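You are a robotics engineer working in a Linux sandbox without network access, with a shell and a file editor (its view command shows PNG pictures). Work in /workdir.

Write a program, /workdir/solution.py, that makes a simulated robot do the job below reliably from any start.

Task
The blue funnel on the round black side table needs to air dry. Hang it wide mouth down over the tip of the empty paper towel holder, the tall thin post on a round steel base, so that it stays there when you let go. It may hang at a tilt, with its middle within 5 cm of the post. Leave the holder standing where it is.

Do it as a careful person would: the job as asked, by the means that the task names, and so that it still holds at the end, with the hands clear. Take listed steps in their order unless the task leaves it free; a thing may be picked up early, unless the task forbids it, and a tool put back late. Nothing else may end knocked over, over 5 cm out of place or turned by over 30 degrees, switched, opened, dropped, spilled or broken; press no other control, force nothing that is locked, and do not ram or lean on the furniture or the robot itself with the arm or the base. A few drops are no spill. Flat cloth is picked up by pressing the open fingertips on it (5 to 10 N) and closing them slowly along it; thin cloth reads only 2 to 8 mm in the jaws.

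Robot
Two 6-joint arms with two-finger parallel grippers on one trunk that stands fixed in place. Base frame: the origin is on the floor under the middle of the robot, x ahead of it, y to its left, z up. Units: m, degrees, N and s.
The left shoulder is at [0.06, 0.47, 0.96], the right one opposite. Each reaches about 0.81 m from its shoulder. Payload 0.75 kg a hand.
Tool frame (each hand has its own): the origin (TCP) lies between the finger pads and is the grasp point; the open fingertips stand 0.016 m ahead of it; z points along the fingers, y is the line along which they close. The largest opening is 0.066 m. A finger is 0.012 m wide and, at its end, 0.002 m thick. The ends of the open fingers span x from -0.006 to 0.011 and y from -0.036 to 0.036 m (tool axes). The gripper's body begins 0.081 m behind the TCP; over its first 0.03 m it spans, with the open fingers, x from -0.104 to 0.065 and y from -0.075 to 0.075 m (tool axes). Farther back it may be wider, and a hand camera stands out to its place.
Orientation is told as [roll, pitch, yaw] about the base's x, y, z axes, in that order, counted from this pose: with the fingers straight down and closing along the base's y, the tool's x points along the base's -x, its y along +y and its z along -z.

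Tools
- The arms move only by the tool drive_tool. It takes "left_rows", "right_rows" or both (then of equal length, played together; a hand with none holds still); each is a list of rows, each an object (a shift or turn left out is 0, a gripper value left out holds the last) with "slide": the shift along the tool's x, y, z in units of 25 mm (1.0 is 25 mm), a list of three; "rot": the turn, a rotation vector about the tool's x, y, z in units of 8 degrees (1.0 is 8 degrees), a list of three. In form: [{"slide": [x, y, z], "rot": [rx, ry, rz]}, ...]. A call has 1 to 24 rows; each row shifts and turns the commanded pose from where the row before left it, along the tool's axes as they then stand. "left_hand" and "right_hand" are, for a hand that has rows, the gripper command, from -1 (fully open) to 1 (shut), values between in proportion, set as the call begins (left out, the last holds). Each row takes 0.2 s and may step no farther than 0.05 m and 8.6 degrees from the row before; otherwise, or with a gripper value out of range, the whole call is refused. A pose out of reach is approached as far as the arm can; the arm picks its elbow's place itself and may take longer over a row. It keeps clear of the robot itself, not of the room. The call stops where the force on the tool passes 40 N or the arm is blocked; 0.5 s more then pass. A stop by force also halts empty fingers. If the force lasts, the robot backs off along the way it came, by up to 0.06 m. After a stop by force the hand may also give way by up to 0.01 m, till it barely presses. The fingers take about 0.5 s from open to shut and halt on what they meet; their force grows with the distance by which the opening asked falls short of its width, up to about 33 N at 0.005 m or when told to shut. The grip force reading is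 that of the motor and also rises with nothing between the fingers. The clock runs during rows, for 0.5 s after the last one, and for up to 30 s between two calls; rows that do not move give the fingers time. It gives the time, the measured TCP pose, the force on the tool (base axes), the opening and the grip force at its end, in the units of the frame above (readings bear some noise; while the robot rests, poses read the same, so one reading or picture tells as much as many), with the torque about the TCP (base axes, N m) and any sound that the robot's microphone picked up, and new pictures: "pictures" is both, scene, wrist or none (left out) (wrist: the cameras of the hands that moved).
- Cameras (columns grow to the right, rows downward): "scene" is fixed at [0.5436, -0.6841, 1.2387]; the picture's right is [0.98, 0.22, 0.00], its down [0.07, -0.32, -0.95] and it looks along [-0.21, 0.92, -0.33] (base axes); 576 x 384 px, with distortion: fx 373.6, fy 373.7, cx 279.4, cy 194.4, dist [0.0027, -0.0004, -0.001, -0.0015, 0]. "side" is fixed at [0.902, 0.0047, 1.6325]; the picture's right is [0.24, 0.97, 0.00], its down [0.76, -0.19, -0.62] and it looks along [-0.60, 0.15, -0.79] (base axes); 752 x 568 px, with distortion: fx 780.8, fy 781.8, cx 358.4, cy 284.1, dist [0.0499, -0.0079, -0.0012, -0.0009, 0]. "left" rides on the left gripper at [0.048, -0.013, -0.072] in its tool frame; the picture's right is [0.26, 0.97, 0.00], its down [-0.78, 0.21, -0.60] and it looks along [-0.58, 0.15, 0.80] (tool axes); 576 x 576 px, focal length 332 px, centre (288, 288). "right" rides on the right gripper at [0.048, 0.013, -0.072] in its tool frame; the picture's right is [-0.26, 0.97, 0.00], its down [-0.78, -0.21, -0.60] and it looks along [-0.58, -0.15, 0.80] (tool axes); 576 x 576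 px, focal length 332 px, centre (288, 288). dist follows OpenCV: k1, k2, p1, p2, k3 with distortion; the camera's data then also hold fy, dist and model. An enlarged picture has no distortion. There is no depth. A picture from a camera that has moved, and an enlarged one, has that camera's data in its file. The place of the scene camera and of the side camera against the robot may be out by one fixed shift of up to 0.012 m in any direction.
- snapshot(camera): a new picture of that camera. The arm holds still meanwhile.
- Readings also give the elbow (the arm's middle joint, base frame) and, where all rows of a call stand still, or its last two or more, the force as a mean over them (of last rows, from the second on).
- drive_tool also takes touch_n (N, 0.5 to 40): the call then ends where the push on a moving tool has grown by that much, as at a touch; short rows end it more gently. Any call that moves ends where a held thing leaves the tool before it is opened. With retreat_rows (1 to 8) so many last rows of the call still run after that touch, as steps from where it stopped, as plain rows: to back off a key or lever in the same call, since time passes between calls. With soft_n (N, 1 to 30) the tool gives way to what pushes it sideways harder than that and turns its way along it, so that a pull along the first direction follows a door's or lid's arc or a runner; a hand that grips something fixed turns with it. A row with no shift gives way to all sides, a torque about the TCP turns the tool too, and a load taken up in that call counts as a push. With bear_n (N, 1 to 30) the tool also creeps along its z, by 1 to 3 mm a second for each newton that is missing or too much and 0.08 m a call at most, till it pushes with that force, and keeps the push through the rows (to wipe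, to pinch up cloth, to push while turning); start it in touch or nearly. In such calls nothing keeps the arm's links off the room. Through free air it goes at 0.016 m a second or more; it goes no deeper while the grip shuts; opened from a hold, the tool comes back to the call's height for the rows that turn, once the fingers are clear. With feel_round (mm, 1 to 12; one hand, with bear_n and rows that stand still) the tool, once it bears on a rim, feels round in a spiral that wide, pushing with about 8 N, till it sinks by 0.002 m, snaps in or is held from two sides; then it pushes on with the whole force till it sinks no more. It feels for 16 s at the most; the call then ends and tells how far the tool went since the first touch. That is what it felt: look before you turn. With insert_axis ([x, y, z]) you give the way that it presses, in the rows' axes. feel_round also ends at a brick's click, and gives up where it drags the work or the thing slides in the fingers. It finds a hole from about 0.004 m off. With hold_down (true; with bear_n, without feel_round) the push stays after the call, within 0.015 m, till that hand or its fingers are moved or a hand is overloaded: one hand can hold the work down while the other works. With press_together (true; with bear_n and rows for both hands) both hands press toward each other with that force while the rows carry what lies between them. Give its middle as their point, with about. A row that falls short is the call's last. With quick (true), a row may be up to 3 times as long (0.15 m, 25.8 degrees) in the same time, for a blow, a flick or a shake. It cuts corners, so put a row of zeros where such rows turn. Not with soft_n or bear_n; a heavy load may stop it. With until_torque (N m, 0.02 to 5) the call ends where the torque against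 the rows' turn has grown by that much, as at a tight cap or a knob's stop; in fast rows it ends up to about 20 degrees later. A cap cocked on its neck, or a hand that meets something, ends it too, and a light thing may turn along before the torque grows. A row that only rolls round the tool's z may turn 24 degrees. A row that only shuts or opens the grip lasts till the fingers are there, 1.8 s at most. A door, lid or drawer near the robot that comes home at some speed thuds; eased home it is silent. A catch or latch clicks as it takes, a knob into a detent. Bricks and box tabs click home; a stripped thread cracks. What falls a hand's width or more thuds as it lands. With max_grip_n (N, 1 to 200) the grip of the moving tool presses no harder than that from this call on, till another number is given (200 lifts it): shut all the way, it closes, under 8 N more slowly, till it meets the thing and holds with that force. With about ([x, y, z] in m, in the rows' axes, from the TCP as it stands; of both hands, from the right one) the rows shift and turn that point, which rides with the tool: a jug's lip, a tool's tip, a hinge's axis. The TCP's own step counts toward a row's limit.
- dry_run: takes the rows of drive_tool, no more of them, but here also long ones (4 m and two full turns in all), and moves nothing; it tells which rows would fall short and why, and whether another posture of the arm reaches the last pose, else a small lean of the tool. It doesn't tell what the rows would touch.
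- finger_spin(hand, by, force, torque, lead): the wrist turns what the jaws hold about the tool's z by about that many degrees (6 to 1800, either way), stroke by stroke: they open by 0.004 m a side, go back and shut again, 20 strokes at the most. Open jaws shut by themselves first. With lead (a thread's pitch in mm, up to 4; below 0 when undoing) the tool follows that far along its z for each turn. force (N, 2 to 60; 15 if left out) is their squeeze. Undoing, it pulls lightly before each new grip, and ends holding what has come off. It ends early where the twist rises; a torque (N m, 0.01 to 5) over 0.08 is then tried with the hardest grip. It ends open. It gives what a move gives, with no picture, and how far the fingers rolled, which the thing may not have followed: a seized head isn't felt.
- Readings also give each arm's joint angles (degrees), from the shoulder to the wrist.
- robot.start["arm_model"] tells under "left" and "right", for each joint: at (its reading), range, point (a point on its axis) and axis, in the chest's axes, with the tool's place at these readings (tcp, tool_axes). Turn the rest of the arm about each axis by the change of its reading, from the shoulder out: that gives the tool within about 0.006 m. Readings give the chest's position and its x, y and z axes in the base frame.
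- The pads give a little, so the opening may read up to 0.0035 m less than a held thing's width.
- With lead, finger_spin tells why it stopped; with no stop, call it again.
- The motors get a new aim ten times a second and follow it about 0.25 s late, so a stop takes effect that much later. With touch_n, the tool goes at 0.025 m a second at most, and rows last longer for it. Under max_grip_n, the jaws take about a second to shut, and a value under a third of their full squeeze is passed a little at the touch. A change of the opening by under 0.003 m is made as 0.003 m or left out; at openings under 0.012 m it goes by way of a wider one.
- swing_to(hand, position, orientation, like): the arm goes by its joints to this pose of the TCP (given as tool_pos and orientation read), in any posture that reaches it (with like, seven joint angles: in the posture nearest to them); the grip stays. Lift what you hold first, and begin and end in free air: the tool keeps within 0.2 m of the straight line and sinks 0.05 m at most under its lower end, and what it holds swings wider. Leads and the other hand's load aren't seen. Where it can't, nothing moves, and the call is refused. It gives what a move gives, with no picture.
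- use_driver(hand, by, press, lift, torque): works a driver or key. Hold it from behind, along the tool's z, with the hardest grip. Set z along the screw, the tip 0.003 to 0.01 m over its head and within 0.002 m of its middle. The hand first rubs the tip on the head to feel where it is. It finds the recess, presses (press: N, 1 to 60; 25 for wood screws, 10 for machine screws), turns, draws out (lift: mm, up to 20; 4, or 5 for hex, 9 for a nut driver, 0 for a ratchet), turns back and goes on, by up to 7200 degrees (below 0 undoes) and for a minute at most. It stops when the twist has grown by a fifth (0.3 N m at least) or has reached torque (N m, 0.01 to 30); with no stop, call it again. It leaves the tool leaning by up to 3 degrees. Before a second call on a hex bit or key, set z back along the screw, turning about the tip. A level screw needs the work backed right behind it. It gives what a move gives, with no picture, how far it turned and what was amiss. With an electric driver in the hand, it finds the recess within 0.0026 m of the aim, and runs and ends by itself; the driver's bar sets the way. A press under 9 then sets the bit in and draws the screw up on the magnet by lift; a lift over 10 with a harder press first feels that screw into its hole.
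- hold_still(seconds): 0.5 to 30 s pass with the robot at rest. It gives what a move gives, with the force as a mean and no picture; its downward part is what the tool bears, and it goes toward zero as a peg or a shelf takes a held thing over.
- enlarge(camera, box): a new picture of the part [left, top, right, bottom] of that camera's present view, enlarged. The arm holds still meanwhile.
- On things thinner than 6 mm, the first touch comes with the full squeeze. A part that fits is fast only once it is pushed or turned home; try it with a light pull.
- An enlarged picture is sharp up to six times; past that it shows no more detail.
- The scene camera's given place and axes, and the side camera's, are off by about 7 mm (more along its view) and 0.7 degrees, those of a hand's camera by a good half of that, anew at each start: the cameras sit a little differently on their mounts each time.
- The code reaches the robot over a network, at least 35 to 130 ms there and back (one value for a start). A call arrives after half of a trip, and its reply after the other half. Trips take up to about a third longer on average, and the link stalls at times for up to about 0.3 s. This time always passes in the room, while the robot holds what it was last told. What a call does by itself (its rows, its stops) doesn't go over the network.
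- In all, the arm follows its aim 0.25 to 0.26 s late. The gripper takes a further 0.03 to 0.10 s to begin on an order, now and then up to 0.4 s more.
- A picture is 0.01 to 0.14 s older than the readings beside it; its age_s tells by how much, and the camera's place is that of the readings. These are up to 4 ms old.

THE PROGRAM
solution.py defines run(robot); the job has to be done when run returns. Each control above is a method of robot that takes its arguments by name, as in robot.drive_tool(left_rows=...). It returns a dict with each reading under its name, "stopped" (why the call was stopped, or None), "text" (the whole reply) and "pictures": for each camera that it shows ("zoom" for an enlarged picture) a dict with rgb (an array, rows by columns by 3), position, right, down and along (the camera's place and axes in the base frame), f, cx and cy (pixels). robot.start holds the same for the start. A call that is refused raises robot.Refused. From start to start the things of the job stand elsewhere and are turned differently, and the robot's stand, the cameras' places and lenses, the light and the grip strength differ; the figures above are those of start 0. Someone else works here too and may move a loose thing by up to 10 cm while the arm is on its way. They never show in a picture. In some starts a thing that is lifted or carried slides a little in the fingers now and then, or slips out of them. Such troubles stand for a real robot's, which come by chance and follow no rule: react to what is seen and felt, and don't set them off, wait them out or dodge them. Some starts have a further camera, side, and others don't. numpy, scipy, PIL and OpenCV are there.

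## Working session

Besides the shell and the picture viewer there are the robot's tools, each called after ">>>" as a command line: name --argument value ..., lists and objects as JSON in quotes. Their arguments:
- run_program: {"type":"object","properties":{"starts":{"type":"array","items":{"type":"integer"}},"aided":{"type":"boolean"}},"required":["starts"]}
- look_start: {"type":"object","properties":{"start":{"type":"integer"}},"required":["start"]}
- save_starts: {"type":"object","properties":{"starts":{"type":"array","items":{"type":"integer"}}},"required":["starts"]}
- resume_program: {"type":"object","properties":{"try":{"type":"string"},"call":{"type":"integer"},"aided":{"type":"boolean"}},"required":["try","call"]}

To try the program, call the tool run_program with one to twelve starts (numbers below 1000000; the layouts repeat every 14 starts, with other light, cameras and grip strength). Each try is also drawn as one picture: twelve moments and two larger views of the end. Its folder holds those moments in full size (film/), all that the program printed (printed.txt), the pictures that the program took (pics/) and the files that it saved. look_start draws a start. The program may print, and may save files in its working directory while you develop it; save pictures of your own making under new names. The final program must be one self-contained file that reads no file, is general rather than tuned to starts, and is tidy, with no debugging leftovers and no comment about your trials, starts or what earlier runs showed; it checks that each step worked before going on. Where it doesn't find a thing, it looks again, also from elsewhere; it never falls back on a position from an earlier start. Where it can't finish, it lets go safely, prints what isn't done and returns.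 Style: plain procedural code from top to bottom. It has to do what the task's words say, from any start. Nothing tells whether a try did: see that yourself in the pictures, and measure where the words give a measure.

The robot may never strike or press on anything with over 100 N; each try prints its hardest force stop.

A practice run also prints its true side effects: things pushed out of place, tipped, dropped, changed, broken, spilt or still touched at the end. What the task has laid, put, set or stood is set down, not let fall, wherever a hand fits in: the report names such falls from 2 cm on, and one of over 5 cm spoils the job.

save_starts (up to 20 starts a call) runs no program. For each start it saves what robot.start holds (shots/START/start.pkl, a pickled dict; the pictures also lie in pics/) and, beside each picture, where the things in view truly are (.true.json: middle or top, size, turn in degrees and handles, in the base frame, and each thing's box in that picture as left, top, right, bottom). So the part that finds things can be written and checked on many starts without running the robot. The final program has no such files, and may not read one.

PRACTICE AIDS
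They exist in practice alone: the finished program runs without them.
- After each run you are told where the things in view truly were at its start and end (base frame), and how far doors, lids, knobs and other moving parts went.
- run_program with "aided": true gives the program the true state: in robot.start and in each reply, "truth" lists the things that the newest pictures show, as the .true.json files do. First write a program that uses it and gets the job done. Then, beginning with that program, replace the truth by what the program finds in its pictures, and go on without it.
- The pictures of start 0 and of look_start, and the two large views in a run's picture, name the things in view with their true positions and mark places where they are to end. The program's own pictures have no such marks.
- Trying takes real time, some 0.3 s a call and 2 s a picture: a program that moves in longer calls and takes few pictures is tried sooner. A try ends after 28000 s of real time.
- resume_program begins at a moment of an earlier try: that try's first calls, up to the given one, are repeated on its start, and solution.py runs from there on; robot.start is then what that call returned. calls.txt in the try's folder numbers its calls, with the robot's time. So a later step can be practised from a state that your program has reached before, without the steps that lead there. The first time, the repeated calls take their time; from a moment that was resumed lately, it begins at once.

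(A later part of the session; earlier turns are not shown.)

```bash
cd /workdir && cat build.sh && wc -l dev/p*.py && cat dev/p0_head.py dev/p1_see.py
```

```text
#!/bin/sh
cd /workdir/dev; cat p0_head.py p1_see.py p2_plan.py p3_move.py p4_job.py > ../solution.py
[ "$1" = debug ] && cat p9_debug.py >> ../solution.py
python3 -c "import ast;ast.parse(open('/workdir/solution.py').read())"; wc -l ../solution.py
   74 dev/p0_head.py
  290 dev/p1_see.py
  232 dev/p2_plan.py
  106 dev/p3_move.py
  350 dev/p4_job.py
   54 dev/p9_debug.py
 1106 total
"""Hang the blue funnel, wide mouth down, over the tip of the paper towel holder.

One hand takes the funnel by its spout, guided by its own camera. The camera of
the other hand watches funnel and post together and guides the funnel on.
Places are in the base frame, in metres. A pose of a hand is (point, axes); a
pose of a thing is (middle of its foot, unit vector along its axis).
"""
import cv2
import numpy as np
from scipy.spatial.transform import Rotation

UP = np.array([0.0, 0.0, 1.0])
HANDS = ("left", "right")
OTHER = {"left": "right", "right": "left"}
SIDE = {"left": 1.0, "right": -1.0}

# The things, as (radius, height) along their profiles.
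FUNNEL = np.array([[0, 0], [.0575, 0], [.0575, .0056], [.0084, .0714], [.0063, .125], [0, .125]])
HOLDER = np.array([[0, 0], [.073, 0], [.073, .015], [.007, .020], [.007, .313], [.0177, .313],
                   [.0177, .349], [.014, .353], [0, .353]])
POST = HOLDER[-1, 1]
GRIP = 0.092        # height of the grip on the spout above the funnel's mouth
SEAT = 0.060        # depth to which the post's tip enters a hanging funnel
APPROACH = 0.070    # from how far the fingers go straight at the spout
LIFT = 0.055        # how far the funnel is first lifted straight up
HOVER = 0.060       # height over the post's tip to which the funnel's mouth is carried
BLUE = 0.18         # blueness from which a pixel may be the funnel's

# The robot: links, joint ranges, the plank it stands on, and balls (x, y, z, radius) round a hand.
SHOULDER = {hand: np.array([0.06, 0.47 * SIDE[hand], 0.96]) for hand in HANDS}
UPPER_ARM, FOREARM, HAND_LENGTH = 0.306, 0.300, 0.200
CRANK = np.radians(11.3)
PLANK = np.array([[-0.3, -0.62, 0.77], [0.17, 0.62, 0.83]])
CAMERA = np.array([0.048, 0.0, -0.072])
HAND_BALLS = np.array([[.002, .03, .006, .010], [.002, -.03, .006, .010],
                       [0, .04, -.05, .022], [0, -.04, -.05, .022], [.048, 0, -.08, .022],
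                       [.03, .05, -.105, .032], [.03, -.05, -.105, .032], [-.02, .05, -.105, .032],
                       [-.02, -.05, -.105, .032], [-.08, 0, -.10, .03], [-.05, 0, -.135, .04],
                       [0, 0, -.15, .045]])


class Trouble(Exception):
    """A step did not work out."""


def unit(v):
    return v / np.linalg.norm(v, axis=-1, keepdims=True)


def level(v):
    return v * [1, 1, 0]


def angle(a, b):
    return np.degrees(np.arccos(np.clip(unit(a) @ unit(b), -1, 1)))


def turn(vector):
    return Rotation.from_rotvec(vector).as_matrix()


def turn_onto(a, b):
    """The shortest rotation that takes direction a to direction b."""
    return Rotation.align_vectors([b], [a])[0].as_matrix()


def across(axis, hint):
    """The unit vector square to axis that lies nearest to hint."""
    return unit(hint - (hint @ axis) * axis + 1e-7 * np.cross(axis, [0.3, 0.8, 0.5]))


def tip_of(holder):
    return holder[0] + POST * holder[1]


# ---------------------------------------------------------------- seeing

def project(pic, points):
    d = points - pic["position"]
    depth = np.maximum(d @ pic["along"], 1e-3)
    return np.stack([d @ pic["right"], d @ pic["down"]], -1) / depth[..., None] * pic["f"] + centre_of(pic)


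def centre_of(pic):
    return np.array([pic["cx"], pic["cy"]]) - 0.5


def rays(pic, pixels):
    xy = (pixels - centre_of(pic)) / pic["f"]
    return unit(pic["along"] + xy[..., :1] * pic["right"] + xy[..., 1:] * pic["down"])


def inside(pic, pixels, margin=0):
    size = np.array(pic["rgb"].shape[1::-1])
    return ((pixels >= margin) & (pixels <= size - 1 - margin)).all(-1)


def layers(pic):
    """Each pixel's excess of blue and its grey value, both plain and freed of the light's strength."""
    if "layers" not in pic:
        rgb = cv2.GaussianBlur(pic["rgb"].astype(np.float32), (0, 0), 0.7 if pic["f"] < 800 else 1.1)
        excess, grey = rgb[..., 2] - rgb[..., :2].max(-1), rgb.mean(-1)
        pic["layers"] = {"excess": excess, "blue": excess / (rgb[..., 2] / 2 + 60),
                         "grey": grey, "light": np.log(grey + 20)}
    return pic["layers"]


def sample(layer, pixels):
    pixels = pixels.astype(np.float32)
    return cv2.remap(layer, pixels[..., 0], pixels[..., 1], cv2.INTER_LINEAR, borderMode=cv2.BORDER_REPLICATE)


def outline(shape, pose, eye):
    """Points on the edges of a turned shape as seen from eye, and their normals square to the view.

    The funnel is known by its colour, so only its outer contour counts; the holder's creases do, too.
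    """
    foot, axis = pose
    x = across(axis, eye - foot)
    frame = np.array([x, np.cross(axis, x), axis])
    eye = frame @ (eye - foot)
    steps = np.diff(shape, axis=0)
    faces = unit(steps[:, ::-1] * [1, -1])
    points, tangents, normals = [], [], []

    def placed(a, flat):
        return np.stack([flat[..., 0] * np.cos(a), flat[..., 0] * np.sin(a), flat[..., 1] + 0 * a], -1)

    for j in range(1, len(steps)):
        (r, h), (nr, nh) = shape[j], faces[j]
        if faces[j - 1] @ steps[j] < 0:
            a = np.linspace(0, 2 * np.pi, int(24 + 900 * r), endpoint=False)
            below, above = (n[0] * (eye[0] * np.cos(a) - r) + n[1] * (eye[2] - h) > 0 for n in faces[j - 1:j + 1])
            a = a[below != above if shape is FUNNEL else below | above]
            points.append(placed(a, shape[j]))
            tangents.append(placed(a + np.pi / 2, np.array([1.0, 0])))
            normals.append(placed(a, faces[j - 1] + faces[j]))
        cosine = (r - nh / nr * (eye[2] - h)) / eye[0] if nr > 0.2 else 2
        if abs(cosine) < 1:
            count = int(np.clip(np.linalg.norm(steps[j]) / 0.003, 2, 40))
            a = np.repeat([np.arccos(cosine), -np.arccos(cosine)], count)
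            along = np.tile((np.arange(count) + 0.5) / count, 2)
            points.append(placed(a, shape[j] + along[:, None] * steps[j]))
            tangents.append(placed(a, steps[j]))
            normals.append(placed(a, faces[j]))
    points, tangents, normals = np.vstack(points), np.vstack(tangents), np.vstack(normals)
    view = unit(eye - points)
    reach = np.arange(-0.12, 0.12, 0.006) if shape is FUNNEL else np.arange(0.005, 0.2, 0.007)
    line = points[:, None] + reach[:, None] * view[:, None]
    radius = np.interp(line[..., 2], shape[1:-1, 1], shape[1:-1, 0], left=0, right=0)
    free = (np.hypot(line[..., 0], line[..., 1]) > radius - 0.0004).all(1)
    square = unit(np.cross(view, tangents))
    square *= np.sign((square * normals).sum(1))[:, None]
    return foot + points[free] @ frame, square[free] @ frame


def edges(pic, shape, pose, span):
    """Search the picture across the outline, span metres each way, for the nearest clear edge.

    Gives the outline points in view, their normals, the way to the edge and the size of a pixel
    there (both in metres), and how clear the edge is (0 to 1).
    """
    points, normals = outline(shape, pose, pic["position"])
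    pixels = project(pic, points)
    layer = layers(pic)
    keep = inside(pic, pixels, 3)
    if shape is HOLDER:
        keep &= sample(layer["blue"], pixels[None])[0] < BLUE
    points, normals, pixels = points[keep], normals[keep], pixels[keep]
    if len(points) < 5:
        return points, normals, np.zeros(len(points)), np.ones(len(points)), np.zeros(len(points))
    way = unit(np.stack([normals @ pic["right"], normals @ pic["down"]], -1))
    grain = 1e-4 / ((project(pic, points + 1e-4 * normals) - pixels) * way).sum(1)
    width = max(span / np.median(grain), 2.5)
    step = 0.7
    offsets = step * np.arange(-3 - int(width / step), 4 + int(width / step))
    spots = pixels[:, None] + offsets[:, None] * way[:, None]
    if shape is FUNNEL:
        rise = np.gradient(np.clip(sample(layer["blue"], spots), 0.04, 0.42), step, axis=1)
        slope, plain = np.maximum(-rise, 0) / 0.025, sample(layer["excess"], spots)
    else:
        rise = np.gradient(sample(layer["light"], spots), step, axis=1)
        # The top of the base mirrors the ceiling and is bright; its side mirrors the table and is dark.
        height = ((points - pose[0]) @ pose[1])[:, None]
        sense = np.select([height < 0.001, abs(height - HOLDER[2, 1]) < 0.001], [1, -1], np.sign(rise))
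        slope, plain = np.maximum(sense * rise, 0) / 0.035, sample(layer["grey"], spots)
    peaks = (slope >= np.roll(slope, 1, 1)) & (slope > np.roll(slope, -1, 1)) & inside(pic, spots)
    worth = (peaks * np.tanh(slope / 2) * np.exp(-(offsets / width) ** 2))[:, 3:-3]
    row, best = np.arange(len(points))[:, None], worth.argmax(1)[:, None] + 3
    # The edge lies at the middle of the change in the plain values round the steepest spot.
    around = best + np.arange(-3, 4)
    change = np.maximum(np.gradient(plain, axis=1)[row, around] * np.sign(rise[row, best]), 1e-6) ** 2
    way_to_edge = (change * offsets[around]).sum(1) / change.sum(1) * grain
    return points, normals, way_to_edge, grain, np.clip(slope[row, best][:, 0] - 0.4, 0, 1) * (worth.max(1) > 0)


def fit(pics, shape, pose, span=0.012):
    """Move a shape till its outline lies on the edges in pictures taken from one place.

    Gives its pose and the share of the outline in view that has found an edge.
    """
    foot, axis = pose
    for span in np.r_[np.geomspace(span, 0.002, 7), 0.002, 0.0015, 0.0015]:
        points, normals, gap, grain, clear = map(np.concatenate, zip(*(
            edges(pic, shape, (foot, axis), span) for pic in pics)))
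        if (clear > 0.3).sum() < 20:
            return pose, 0.0
        slopes = np.c_[normals, np.cross(points - foot, normals)]
        noise = np.maximum(0.6 * grain, span / 8)
        damping = np.diag(1 / np.array([0.03, 0.03, 0.03, 0.03, 0.03, 0.03]) ** 2)
        move = np.zeros(6)
        for slack in (4, 2, 1, 1):
            weight = clear / noise ** 2 / (1 + ((gap - slopes @ move) / (2 * slack * noise)) ** 2) ** 2
            move = np.linalg.solve(slopes.T * weight @ slopes + damping, slopes.T * weight @ gap)
        foot, axis = foot + move[:3], turn(move[3:]) @ axis
    close = abs(gap - slopes @ move) < np.maximum(1.2 * grain, 0.0007)
    return (foot, axis), float((clear * close).mean())


def rings(shape, pose):
    u = across(pose[1], np.array([1.0, 0, 0]))
    a = np.linspace(0, 2 * np.pi, 32, endpoint=False)[:, None]
    circle = np.cos(a) * u + np.sin(a) * np.cross(pose[1], u)
    return np.array([pose[0] + h * pose[1] + r * circle for r, h in shape[1:-1]])


def funnel_mask(pic, pose):
    mask = np.zeros(pic["rgb"].shape[:2], np.uint8)
    pixels = np.clip(project(pic, rings(FUNNEL, pose)), -3000, 3000).round().astype(np.int32)
    for lower, upper in zip(pixels, pixels[1:]):
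        cv2.fillConvexPoly(mask, cv2.convexHull(np.vstack([lower, upper])), 1)
    return mask


def blue_blobs(pic):
    """Masks of the largest blue patches, at a low and at a high demand on their colour."""
    blobs = []
    for threshold in (BLUE, 1.6 * BLUE):
        mask = cv2.morphologyEx((layers(pic)["blue"] > threshold).astype(np.uint8), cv2.MORPH_OPEN, np.ones((2, 2)))
        mask = cv2.morphologyEx(mask, cv2.MORPH_CLOSE, np.ones((5, 5)))
        _, labels, stats, _ = cv2.connectedComponentsWithStats(mask)
        for i in 1 + np.argsort(-stats[1:, cv2.CC_STAT_AREA])[:3]:
            blob = (labels == i).astype(np.uint8)
            if blob.sum() > 300 and not any(np.sum(blob & other) > 0.85 * other.sum() for other in blobs):
                blobs.append(blob)
    return blobs


def funnel_on_blob(pic, blob, axis):
    """The pose at which a funnel with this axis covers as much of the picture as blob, in the same place."""
    def measure(mask):
        m = cv2.moments(mask, True)
        return m["m00"], np.array([m["m10"], m["m01"]]) / max(m["m00"], 1)

    area, middle = measure(blob)
    aim, distance = middle, 0.055 * pic["f"] / np.sqrt(area / np.pi)
    for _ in range(6):
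        pose = pic["position"] + distance * rays(pic, aim) - 0.03 * axis, axis
        drawn_area, drawn_middle = measure(funnel_mask(pic, pose))
        if drawn_area == 0:
            break
        aim, distance = aim + middle - drawn_middle, max(distance * np.sqrt(drawn_area / area), 0.09)
    return pose


def find_funnel(pic, expected=None):
    """The funnel's pose and how well it explains the picture (0 to 1), or (None, 0)."""
    best, blobs = (None, 0.0), blue_blobs(pic)

    def better(guess):
        pose, support = fit([pic], FUNNEL, guess)
        mask = funnel_mask(pic, pose)
        covered = max((np.sum(mask & blob) / max(blob.sum(), 0.6 * mask.sum()) for blob in blobs), default=0)
        score = support * min(covered / 0.9, 1) ** 2 * (0.4 < pose[0][2] < 1.4)
        return (pose, score) if score > best[1] + 0.03 else best

    if expected is not None:
        best = better(expected)
    headings = [spin_z(a)[:, 0] for a in np.arange(12) * np.pi / 6]
    axes = [UP if expected is None else expected[1], UP]
    axes += [unit(h - 0.43 * UP) for h in headings] + [unit(h + 1.5 * UP) for h in headings[::2]]
    for axis in axes:
        for blob in blobs:
            if best[1] < 0.72:
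                guess = funnel_on_blob(pic, blob, axis)
                if 0.3 < guess[0][2] < 1.4:
                    best = better(guess)
    return best


def bright_discs(pic):
    """Places where a level, bright disc of the size of the holder's base may lie."""
    light, steel = layers(pic)["light"], layers(pic)["blue"] < BLUE
    found = []
    for threshold in np.log(np.geomspace(45, 250, 16)):
        mask = ((light > threshold) & steel).astype(np.uint8)
        for contour in cv2.findContours(mask, cv2.RETR_LIST, cv2.CHAIN_APPROX_NONE)[0]:
            area = cv2.contourArea(contour)
            if not 400 < area < 40000 or area < 0.7 * cv2.contourArea(cv2.convexHull(contour)):
                continue
            sight = rays(pic, contour[:, 0].astype(float))
            within = (0.7 * contour[:, 0] + 0.3 * contour[:, 0].mean(0)).astype(int)
            if sight[:, 2].max() > -0.25 or mask[within[:, 1], within[:, 0]].mean() < 0.7:
                continue
            flat = sight[:, :2] / -sight[:, 2:]
            on = np.ones(len(flat), bool)
            for share in (85, 70, 60, 60):
                a, b, c = np.linalg.lstsq(np.c_[2 * flat[on], np.ones(on.sum())], (flat[on] ** 2).sum(1))[0]
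                radius = np.sqrt(c + a * a + b * b)
                miss = abs(np.hypot(flat[:, 0] - a, flat[:, 1] - b) / radius - 1)
                on = miss <= np.percentile(miss, share)
            foot = pic["position"] + np.array([a, b, -1]) * HOLDER[2, 0] / radius - HOLDER[2, 1] * UP
            if miss[on].max() < 0.09 and 0.35 < foot[2] < 0.85:
                found.append((miss[on].max(), foot))
    feet = []
    for _, foot in sorted(found, key=lambda item: item[0]):
        if all(np.linalg.norm(foot - other) > 0.04 for other in feet):
            feet.append(foot)
    return feet[:4]


def lean_to_edges(pic, foot):
    """The axis, near the camera's reckoning of the vertical, along which post and knob show best."""
    points, normals = outline(HOLDER, (foot, UP), pic["position"])
    height = points[:, 2] - foot[2]
    points, normals, height = points[height > 0.03], normals[height > 0.03], height[height > 0.03]
    ahead = unit(level(foot - pic["position"]))
    leans = np.array([a * ahead + b * np.cross(UP, ahead)
                      for a in np.arange(-0.2, 0.201, 0.016) for b in np.arange(-0.2, 0.201, 0.006)])
    moved = points + height[:, None] * (unit(leans + UP) - UP)[:, None]
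    light = layers(pic)["light"]
    step = 0.0025 * normals
    contrast = abs(sample(light, project(pic, moved + step)) - sample(light, project(pic, moved - step)))
    score = (np.tanh(contrast / 0.25) * inside(pic, project(pic, moved))).mean(1)
    return unit(leans[score.argmax()] + UP)


def fit_holder(pics, pose, span):
    """A post that leans along the view looks much the same, so the fit starts from several such leans."""
    eye = pics[0]["position"]
    best = fit(pics, HOLDER, pose, span)
    ray, to_tip = unit(best[0][0] - eye), tip_of(best[0]) - eye
    for scale in (0.88, 0.94, 1.06, 1.12) if best[1] > 0.4 else ():
        beside = np.linalg.norm(np.cross(ray, scale * to_tip))
        foot = ray * (scale * to_tip @ ray + np.sqrt(max(POST ** 2 - beside ** 2, 0)))
        best = max(best, fit(pics, HOLDER, (eye + foot, unit(scale * to_tip - foot)), 0.003), key=lambda f: f[1])
    return best


def find_holder(pic):
    """The holder's pose and the share of its outline that the picture bears out, or (None, 0)."""
    best = None, 0.0
    for foot in bright_discs(pic):
        pose, support = fit_holder([pic], (foot, lean_to_edges(pic, foot)), 0.006)
        if support > best[1] and angle(pose[1], UP) < 13 and inside(pic, project(pic, tip_of(pose)), 8):
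            best = pose, support
    return best


def righted(pose, pic, vertical):
    """A pose seen in pic, corrected for the camera's tilt: in it the vertical seems to be as given."""
    fix = turn_onto(vertical, UP)
    return pic["position"] + fix @ (pose[0] - pic["position"]), fix @ pose[1]
```

```bash
cd /workdir && cat dev/p2_plan.py dev/p3_move.py
```

```text
# ---------------------------------------------------------------- planning
# Joints are in radians: waist, upper arm and forearm (both from the vertical), roll, bend, spin.

def spin_z(a):
    c, s, o = np.cos(a), np.sin(a), np.zeros_like(a)
    return np.stack([c, -s, o, s, c, o, o, o, o + 1], -1).reshape(np.shape(a) + (3, 3))


def spin_y(a):
    c, s, o = np.cos(a), np.sin(a), np.zeros_like(a)
    return np.stack([c, o, s, o, o + 1, o, -s, o, c], -1).reshape(np.shape(a) + (3, 3))


def forward(hand, q):
    """Tool point, tool axes, elbow and wrist for one or many sets of joints."""
    waist = spin_z(q[..., 0])
    fore = waist @ spin_y(q[..., 2])
    elbow = SHOULDER[hand] + UPPER_ARM * (waist @ spin_y(q[..., 1]))[..., 2]
    wrist = elbow + FOREARM * fore[..., 2]
    axes = fore @ spin_z(q[..., 3]) @ spin_y(q[..., 4]) @ spin_z(q[..., 5])
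    return wrist + HAND_LENGTH * axes[..., 2], axes, elbow, wrist


def spare_range(q):
    """How many degrees the joints keep from the nearest end of their useful ranges."""
    q = np.degrees(q)
    shoulder = q[..., 1] - np.degrees(CRANK)
    elbow = q[..., 2] - shoulder
    return np.min([70 - shoulder, shoulder + 60, (elbow - 24) / 2, 170 - elbow, 170 - abs(q[..., 3]),
                   126 - q[..., 4], q[..., 4] + 105, 173 - abs(q[..., 5]), 130 - abs(q[..., 0])], 0)


def inverse(hand, pose, near=None, spare=0):
    """Joints for a pose, with the wrist posture nearest to the joints near; None if out of reach."""
    point, axes = pose
    v = point - HAND_LENGTH * axes[:, 2] - SHOULDER[hand]
    d = np.linalg.norm(v)
    if not 0.05 < d < UPPER_ARM + FOREARM:
        return None
    lean = np.arctan2(np.hypot(v[0], v[1]), v[2])
    waist = np.arctan2(v[1], v[0])
    upper = lean - np.arccos((UPPER_ARM ** 2 + d * d - FOREARM ** 2) / (2 * UPPER_ARM * d))
    fore = lean + np.arccos((FOREARM ** 2 + d * d - UPPER_ARM ** 2) / (2 * FOREARM * d))
    m = (spin_z(waist) @ spin_y(fore)).T @ axes
    best = None
    for sign in (1, -1):
        roll = np.arctan2(sign * m[1, 2], sign * m[0, 2])
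        bend = sign * np.arccos(np.clip(m[2, 2], -1, 1))
        rest = (spin_z(roll) @ spin_y(bend)).T @ m
        q = np.array([waist, upper, fore, roll, bend, np.arctan2(rest[1, 0], rest[0, 0])])
        cost = abs(roll) if near is None else abs(q - near)[3:].sum() + abs(roll) / 2
        if spare_range(q) > spare and (best is None or cost < best[0]):
            best = cost, q
    return None if best is None else best[1]


def balls(hand, q, load=None):
    """Middles and radii of balls that cover the arm and the funnel that it holds (load, tool axes)."""
    point, axes, elbow, wrist = forward(hand, np.atleast_2d(q))
    cover = HAND_BALLS
    if load is not None:
        u = across(load[1], UP)
        a = np.arange(8)[:, None] * np.pi / 4
        rim = load[0] + 0.008 * load[1] + 0.066 * (np.cos(a) * u + np.sin(a) * np.cross(load[1], u))
        cover = np.vstack([cover, np.c_[rim, np.full(8, 0.012)], [*(load[0] + 0.04 * load[1]), 0.04]])
    on_hand = point[:, None] + cover[:, :3] @ axes.transpose(0, 2, 1)
    on_arm = wrist[:, None] + np.linspace(0, 1, 7)[:, None] * (elbow - wrist)[:, None]
    return np.concatenate([on_hand, on_arm], 1), np.r_[cover[:, 3], np.full(7, 0.036)]


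def gaps(hand, q, room, load=None):
    """Per set of joints, the free gaps to holder, robot, table and loose funnel."""
    p, r = balls(hand, q, load)
    far = np.full(len(p), 1.0)
    own = np.linalg.norm(p - np.clip(p, *PLANK), axis=-1)
    own = np.minimum(own, np.hypot(p[..., 0] + 0.05, p[..., 1]) - 0.09)
    own = np.minimum(own, np.linalg.norm(p - SHOULDER[hand], axis=-1) - 0.09)
    if room.get("arm") is not None:
        centres, radii = room["arm"]
        own = np.minimum(own, (np.linalg.norm(p[:, :, None] - centres[0], axis=-1) - radii).min(-1) - 0.02)
    holder = table = funnel = far
    if room.get("holder") is not None:
        d = p - room["holder"][0]
        out, high = np.hypot(d[..., 0], d[..., 1]), d[..., 2]
        post = np.hypot(out, np.maximum(high - POST + 0.018, 0)) - 0.018
        holder = (post - r).min(1)
        base = np.hypot(np.maximum(out - 0.073, 0), np.maximum(high - 0.02, 0))
        table = (np.minimum(high, base) - r).min(1)
    if room.get("funnel") is not None and load is None:
        middle = room["funnel"][0] + 0.045 * room["funnel"][1]
        funnel = (np.linalg.norm(p - middle, axis=-1) - r - 0.08).min(1)
    return np.stack([holder, (own - r).min(1), table, funnel], -1)


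def joint_line(a, b):
    return np.linspace(a, b, 2 + int(np.degrees(abs(b - a).max()) / 3))


def heading(hand, point):
    return np.arctan2(*(point - SHOULDER[hand])[1::-1])


def route(hand, start, goal, room, load=None):
    """A list of joint sets from start to goal with safe gaps all along, or None."""
    safe = np.array([0.07, 0.035, 0.05, 0.04])
    ends = gaps(hand, np.array([start, goal]), room, load)

    def shortfall(way):
        q = np.vstack([joint_line(a, b) for a, b in zip(way, way[1:])])
        points = forward(hand, q)[0]
        # Near an end that is itself tight, the gap only has to grow on the way out of it.
        away = np.linalg.norm(points[:, None] - points[[0, -1]], axis=-1)
        need = np.minimum(safe, (ends - 0.003 + 0.15 * away[..., None]).min(1))
        return np.maximum(need - gaps(hand, q, room, load), 0).max(0).sum()

    # Straight if that is clear; else up from the lower end, more or less aside, and then across.
    best = shortfall([start, goal]), [start, (start + goal) / 2, goal]
    low, high = sorted((start, goal), key=lambda q: forward(hand, q)[0][2])
    point, axes = forward(hand, low)[:2]
    top = max(forward(hand, high)[0][2] + 0.02, 1.10)
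    for reach in (0, 0.06, 0.12, 0.18):
        for a in np.arange(8 if reach else 1) * np.pi / 4:
            if best[0] == 0:
                return best[1]
            aside = level(point) + reach * spin_z(a)[:, 0]
            turned = spin_z(heading(hand, aside) - heading(hand, point)) @ axes
            column = [low]
            for z in (point[2] + 0.02, (point[2] + top) / 2, top):
                q = inverse(hand, (aside + z * UP, turned), column[-1])
                if q is not None:
                    column.append(q)
                    way = column + [high] if low is start else [high] + column[::-1]
                    best = min(best, (shortfall(way), way), key=lambda tried: tried[0])
    # Failing that, bend the best of these ways at random.
    chance = np.random.default_rng(0)
    for _ in range(300):
        way, at = list(best[1]), chance.integers(1, len(best[1]) - 1)
        way[at] = way[at] + chance.normal(0, 0.15, 6)
        if best[0] > 0.002 and spare_range(way[at]) > 2:
            best = min(best, (shortfall(way), way), key=lambda tried: tried[0])
    return best[1] if best[0] < 0.02 else None


def gaze(target, back, distance, sideways, offset):
    """The hand pose whose camera sees target from direction back, offset degrees beside the tool's z."""
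    y = across(back, sideways)
    axes = np.column_stack([np.cross(y, -back), y, -back]) @ spin_y(np.radians(offset))
    return target + distance * back - axes @ CAMERA, axes


def grip_pose(funnel, z, height):
    """The hand on the spout, with the fingers pointing along z and the camera on the mouth's side."""
    foot, axis = funnel
    x = across(z, -axis)
    return foot + height * axis, np.column_stack([x, np.cross(z, x), z])


def drawn_back(pose, distance):
    return pose[0] - distance * pose[1][:, 2], pose[1]


def raised(pose, height):
    return pose[0] + height * UP, pose[1]


def standoff_pose(funnel, grip):
    """Where the hand halts before a grip, with the whole funnel in its view."""
    back = unit(0.5 * UP - grip[1][:, 2])
    return gaze(funnel[0] + 0.04 * funnel[1], back, 0.24, grip[1][:, 1], 18)


def in_hand(funnel, pose):
    return pose[1].T @ (funnel[0] - pose[0]), pose[1].T @ funnel[1]


def carrying_pose(hand, load, tip, depth, lean, swerve):
    """The hand pose that holds the funnel mouth down, with tip on its axis and depth inside it.

    The spout leans toward the shoulder by lean degrees; the fingers point swerve degrees off the arm.
    """
    frame = spin_z(heading(hand, tip) + np.radians(swerve)) @ spin_y(-np.radians(lean))
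    ahead = across(load[1], UP)
    axes = frame @ np.array([ahead, np.cross(load[1], ahead), load[1]])
    return tip - depth * frame[:, 2] - axes @ load[0], axes


def strain(q):
    """A cost for joints near the ends of their ranges, and for a wrist so straight that it wobbles."""
    if q is None:
        return np.inf
    return max(12 - spare_range(q), 0) / 4 + max(18 - np.degrees(abs(q[4])), 0) / 20


def hover_pose(hand, load, tip):
    """The easiest pose from which to lower the funnel on to tip, and its cost; None if there is none."""
    best = None, np.inf
    for swerve in (0, 30, -30, 60, -60):
        for lean in (0, 10, -10, 20, -20):
            cost = abs(swerve) / 30 + abs(lean) / 8
            if cost < best[1]:
                poses = [carrying_pose(hand, load, tip, depth, lean, swerve) for depth in (-HOVER, SEAT)]
                cost += sum(strain(inverse(hand, pose, spare=1)) for pose in poses)
                best = min(best, (poses[0], cost), key=lambda tried: tried[1])
    return best


def grip_options(funnel, room, height, spare):
    """Ways (hand, fingers' direction) to take the spout at this height and reach the post, the best first."""
    options = []
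    for hand in HANDS:
        out = across(funnel[1], unit(level(funnel[0] - SHOULDER[hand])) if funnel[1][2] > 0.7 else -UP)
        for slant in range(15, 100, 5):
            ahead = np.sin(np.radians(slant)) * out - np.cos(np.radians(slant)) * funnel[1]
            load = in_hand(funnel, grip_pose(funnel, ahead, height))
            hover, later = hover_pose(hand, load, tip_of(room["holder"]))
            for swerve in (0, 15, -15, 30, -30, 45, -45, 60, -60, 80, -80, 100, -100) if hover else ():
                grip = grip_pose(funnel, turn(np.radians(swerve) * funnel[1]) @ ahead, height)
                q = inverse(hand, grip, spare=spare)
                if q is None:
                    continue
                others = [inverse(hand, pose, q) for pose in (
                    standoff_pose(funnel, grip), drawn_back(grip, APPROACH), raised(grip, LIFT))]
                if any(other is None for other in others):
                    continue
                holder, own, table, _ = gaps(hand, np.array([q, *others]), room).min(0)
                if holder > 0.02 and own > 0.012 and table > -0.012:
                    crowding = max(0.09 - holder, 0) * 60 + max(0.05 - own, 0) * 80 + max(0.005 - table, 0) * 100
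                    cost = later + strain(q) + crowding + abs(swerve) / 30 + abs(slant - 50) / 40
                    options.append((cost, hand, grip[1][:, 2]))
    return [option[1:] for option in sorted(options, key=lambda option: option[0])]


# ---------------------------------------------------------------- moving
# world holds the robot, its last readings, the things' poses and what each hand carries.

def hand_pose(world, hand):
    return forward(hand, joints(world, hand))[:2]


def joints(world, hand):
    a, mirror = np.radians(world["now"][hand + "_joint angles"]), -SIDE[hand]
    return np.array([mirror * a[0], a[1] + CRANK, a[1] + a[3], mirror * a[4], a[5], mirror * a[6]])


def room_for(world, hand):
    return {"holder": world["holder"], "funnel": world["funnel"],
            "arm": balls(OTHER[hand], joints(world, OTHER[hand]), world["load"][OTHER[hand]])}


def rows_along(hand, way, step):
    """drive_tool rows that lead through sets of joints, in steps of at most step metres."""
    q = np.vstack([way[0]] + [joint_line(a, b)[1:] for a, b in zip(way, way[1:])])
    points, axes = forward(hand, q)[:2]
    turns = Rotation.from_matrix(axes)
    lengths = np.max([np.linalg.norm(np.diff(points, axis=0), axis=1) / step,
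                      np.degrees((turns[:-1].inv() * turns[1:]).magnitude()) / 6,
                      np.degrees(abs(np.diff(q, axis=0))).max(1) / 8], 0)
    marks = np.r_[0, np.cumsum(lengths + 1e-6)]
    at = np.linspace(0, marks[-1], 1 + int(np.ceil(marks[-1])))
    points, axes = forward(hand, np.column_stack([np.interp(at, marks, joint) for joint in q.T]))[:2]
    turns = Rotation.from_matrix(axes)
    slides = turns[:-1].inv().apply(np.diff(points, axis=0)) / 0.025
    rots = np.degrees((turns[:-1].inv() * turns[1:]).as_rotvec()) / 8
    return [{"slide": slide.tolist(), "rot": rot.tolist()} for slide, rot in zip(slides, rots)]


def holds_spout(world, hand):
    return 0.006 < world["now"][hand + "_width"] < 0.022


def check_load(world):
    for hand in HANDS:
        if world["load"][hand] is not None and not holds_spout(world, hand):
            world["load"][hand] = None
            raise Trouble("the funnel slipped out of the fingers")


def drive(world, hand, rows, **options):
    """Play rows; tells whether they ran to their end."""
    for first in range(0, len(rows), 24):
        world["now"] = world["robot"].drive_tool(**{hand + "_rows": rows[first:first + 24]}, **options)
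        check_load(world)
        if world["now"]["stopped"]:
            print(f"The {hand} hand stopped: {world['now']['stopped']}")
            return False
    return True


def slide_to(world, hand, pose, step=0.012, tries=1, within=0.002):
    """Go to a pose nearby. The soft joints leave a rest, which further tries take up."""
    for _ in range(tries):
        start = joints(world, hand)
        goal = inverse(hand, pose, start, -4)
        if goal is None or not drive(world, hand, rows_along(hand, [start, goal], step)):
            return False
        if np.linalg.norm(hand_pose(world, hand)[0] - pose[0]) < within:
            break
    return True


def way_to(world, hand, pose):
    start = joints(world, hand)
    goal = inverse(hand, pose, start)
    return None if goal is None else route(hand, start, goal, room_for(world, hand), world["load"][hand])


def travel(world, hand, pose, within=0.03):
    """Go to a pose by a way that keeps clear of everything known."""
    for _ in range(4):
        way = way_to(world, hand, pose)
        if way is None:
            raise Trouble(f"the {hand} hand has no clear way")
        drive(world, hand, rows_along(hand, way, 0.03 if world["load"][hand] is None else 0.022))
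        point, axes = hand_pose(world, hand)
        twist = np.degrees(Rotation.from_matrix(axes.T @ pose[1]).magnitude())
        if np.linalg.norm(point - pose[0]) < within and twist < 6:
            return
    raise Trouble(f"the {hand} hand did not get where it should")


def set_fingers(world, hand, command):
    drive(world, hand, [{}] * 3, **{hand + "_hand": command})


def picture(world, hand):
    return world["robot"].snapshot(camera=hand)["pictures"][hand]


def close_up(world, hand, pic, points):
    """An enlarged picture of the part of pic in which the points lie."""
    pixels = project(pic, points.reshape(-1, 3))
    size = np.array(pic["rgb"].shape[1::-1])
    half = np.clip(np.ptp(pixels, axis=0).max() / 2 + 8, 48, size.min() / 2)
    middle = np.clip((pixels.min(0) + pixels.max(0)) / 2, half, size - half)
    box = [int(v) for v in np.r_[middle - half, middle + half]]
    return world["robot"].enlarge(camera=hand, box=box)["pictures"]["zoom"]
```

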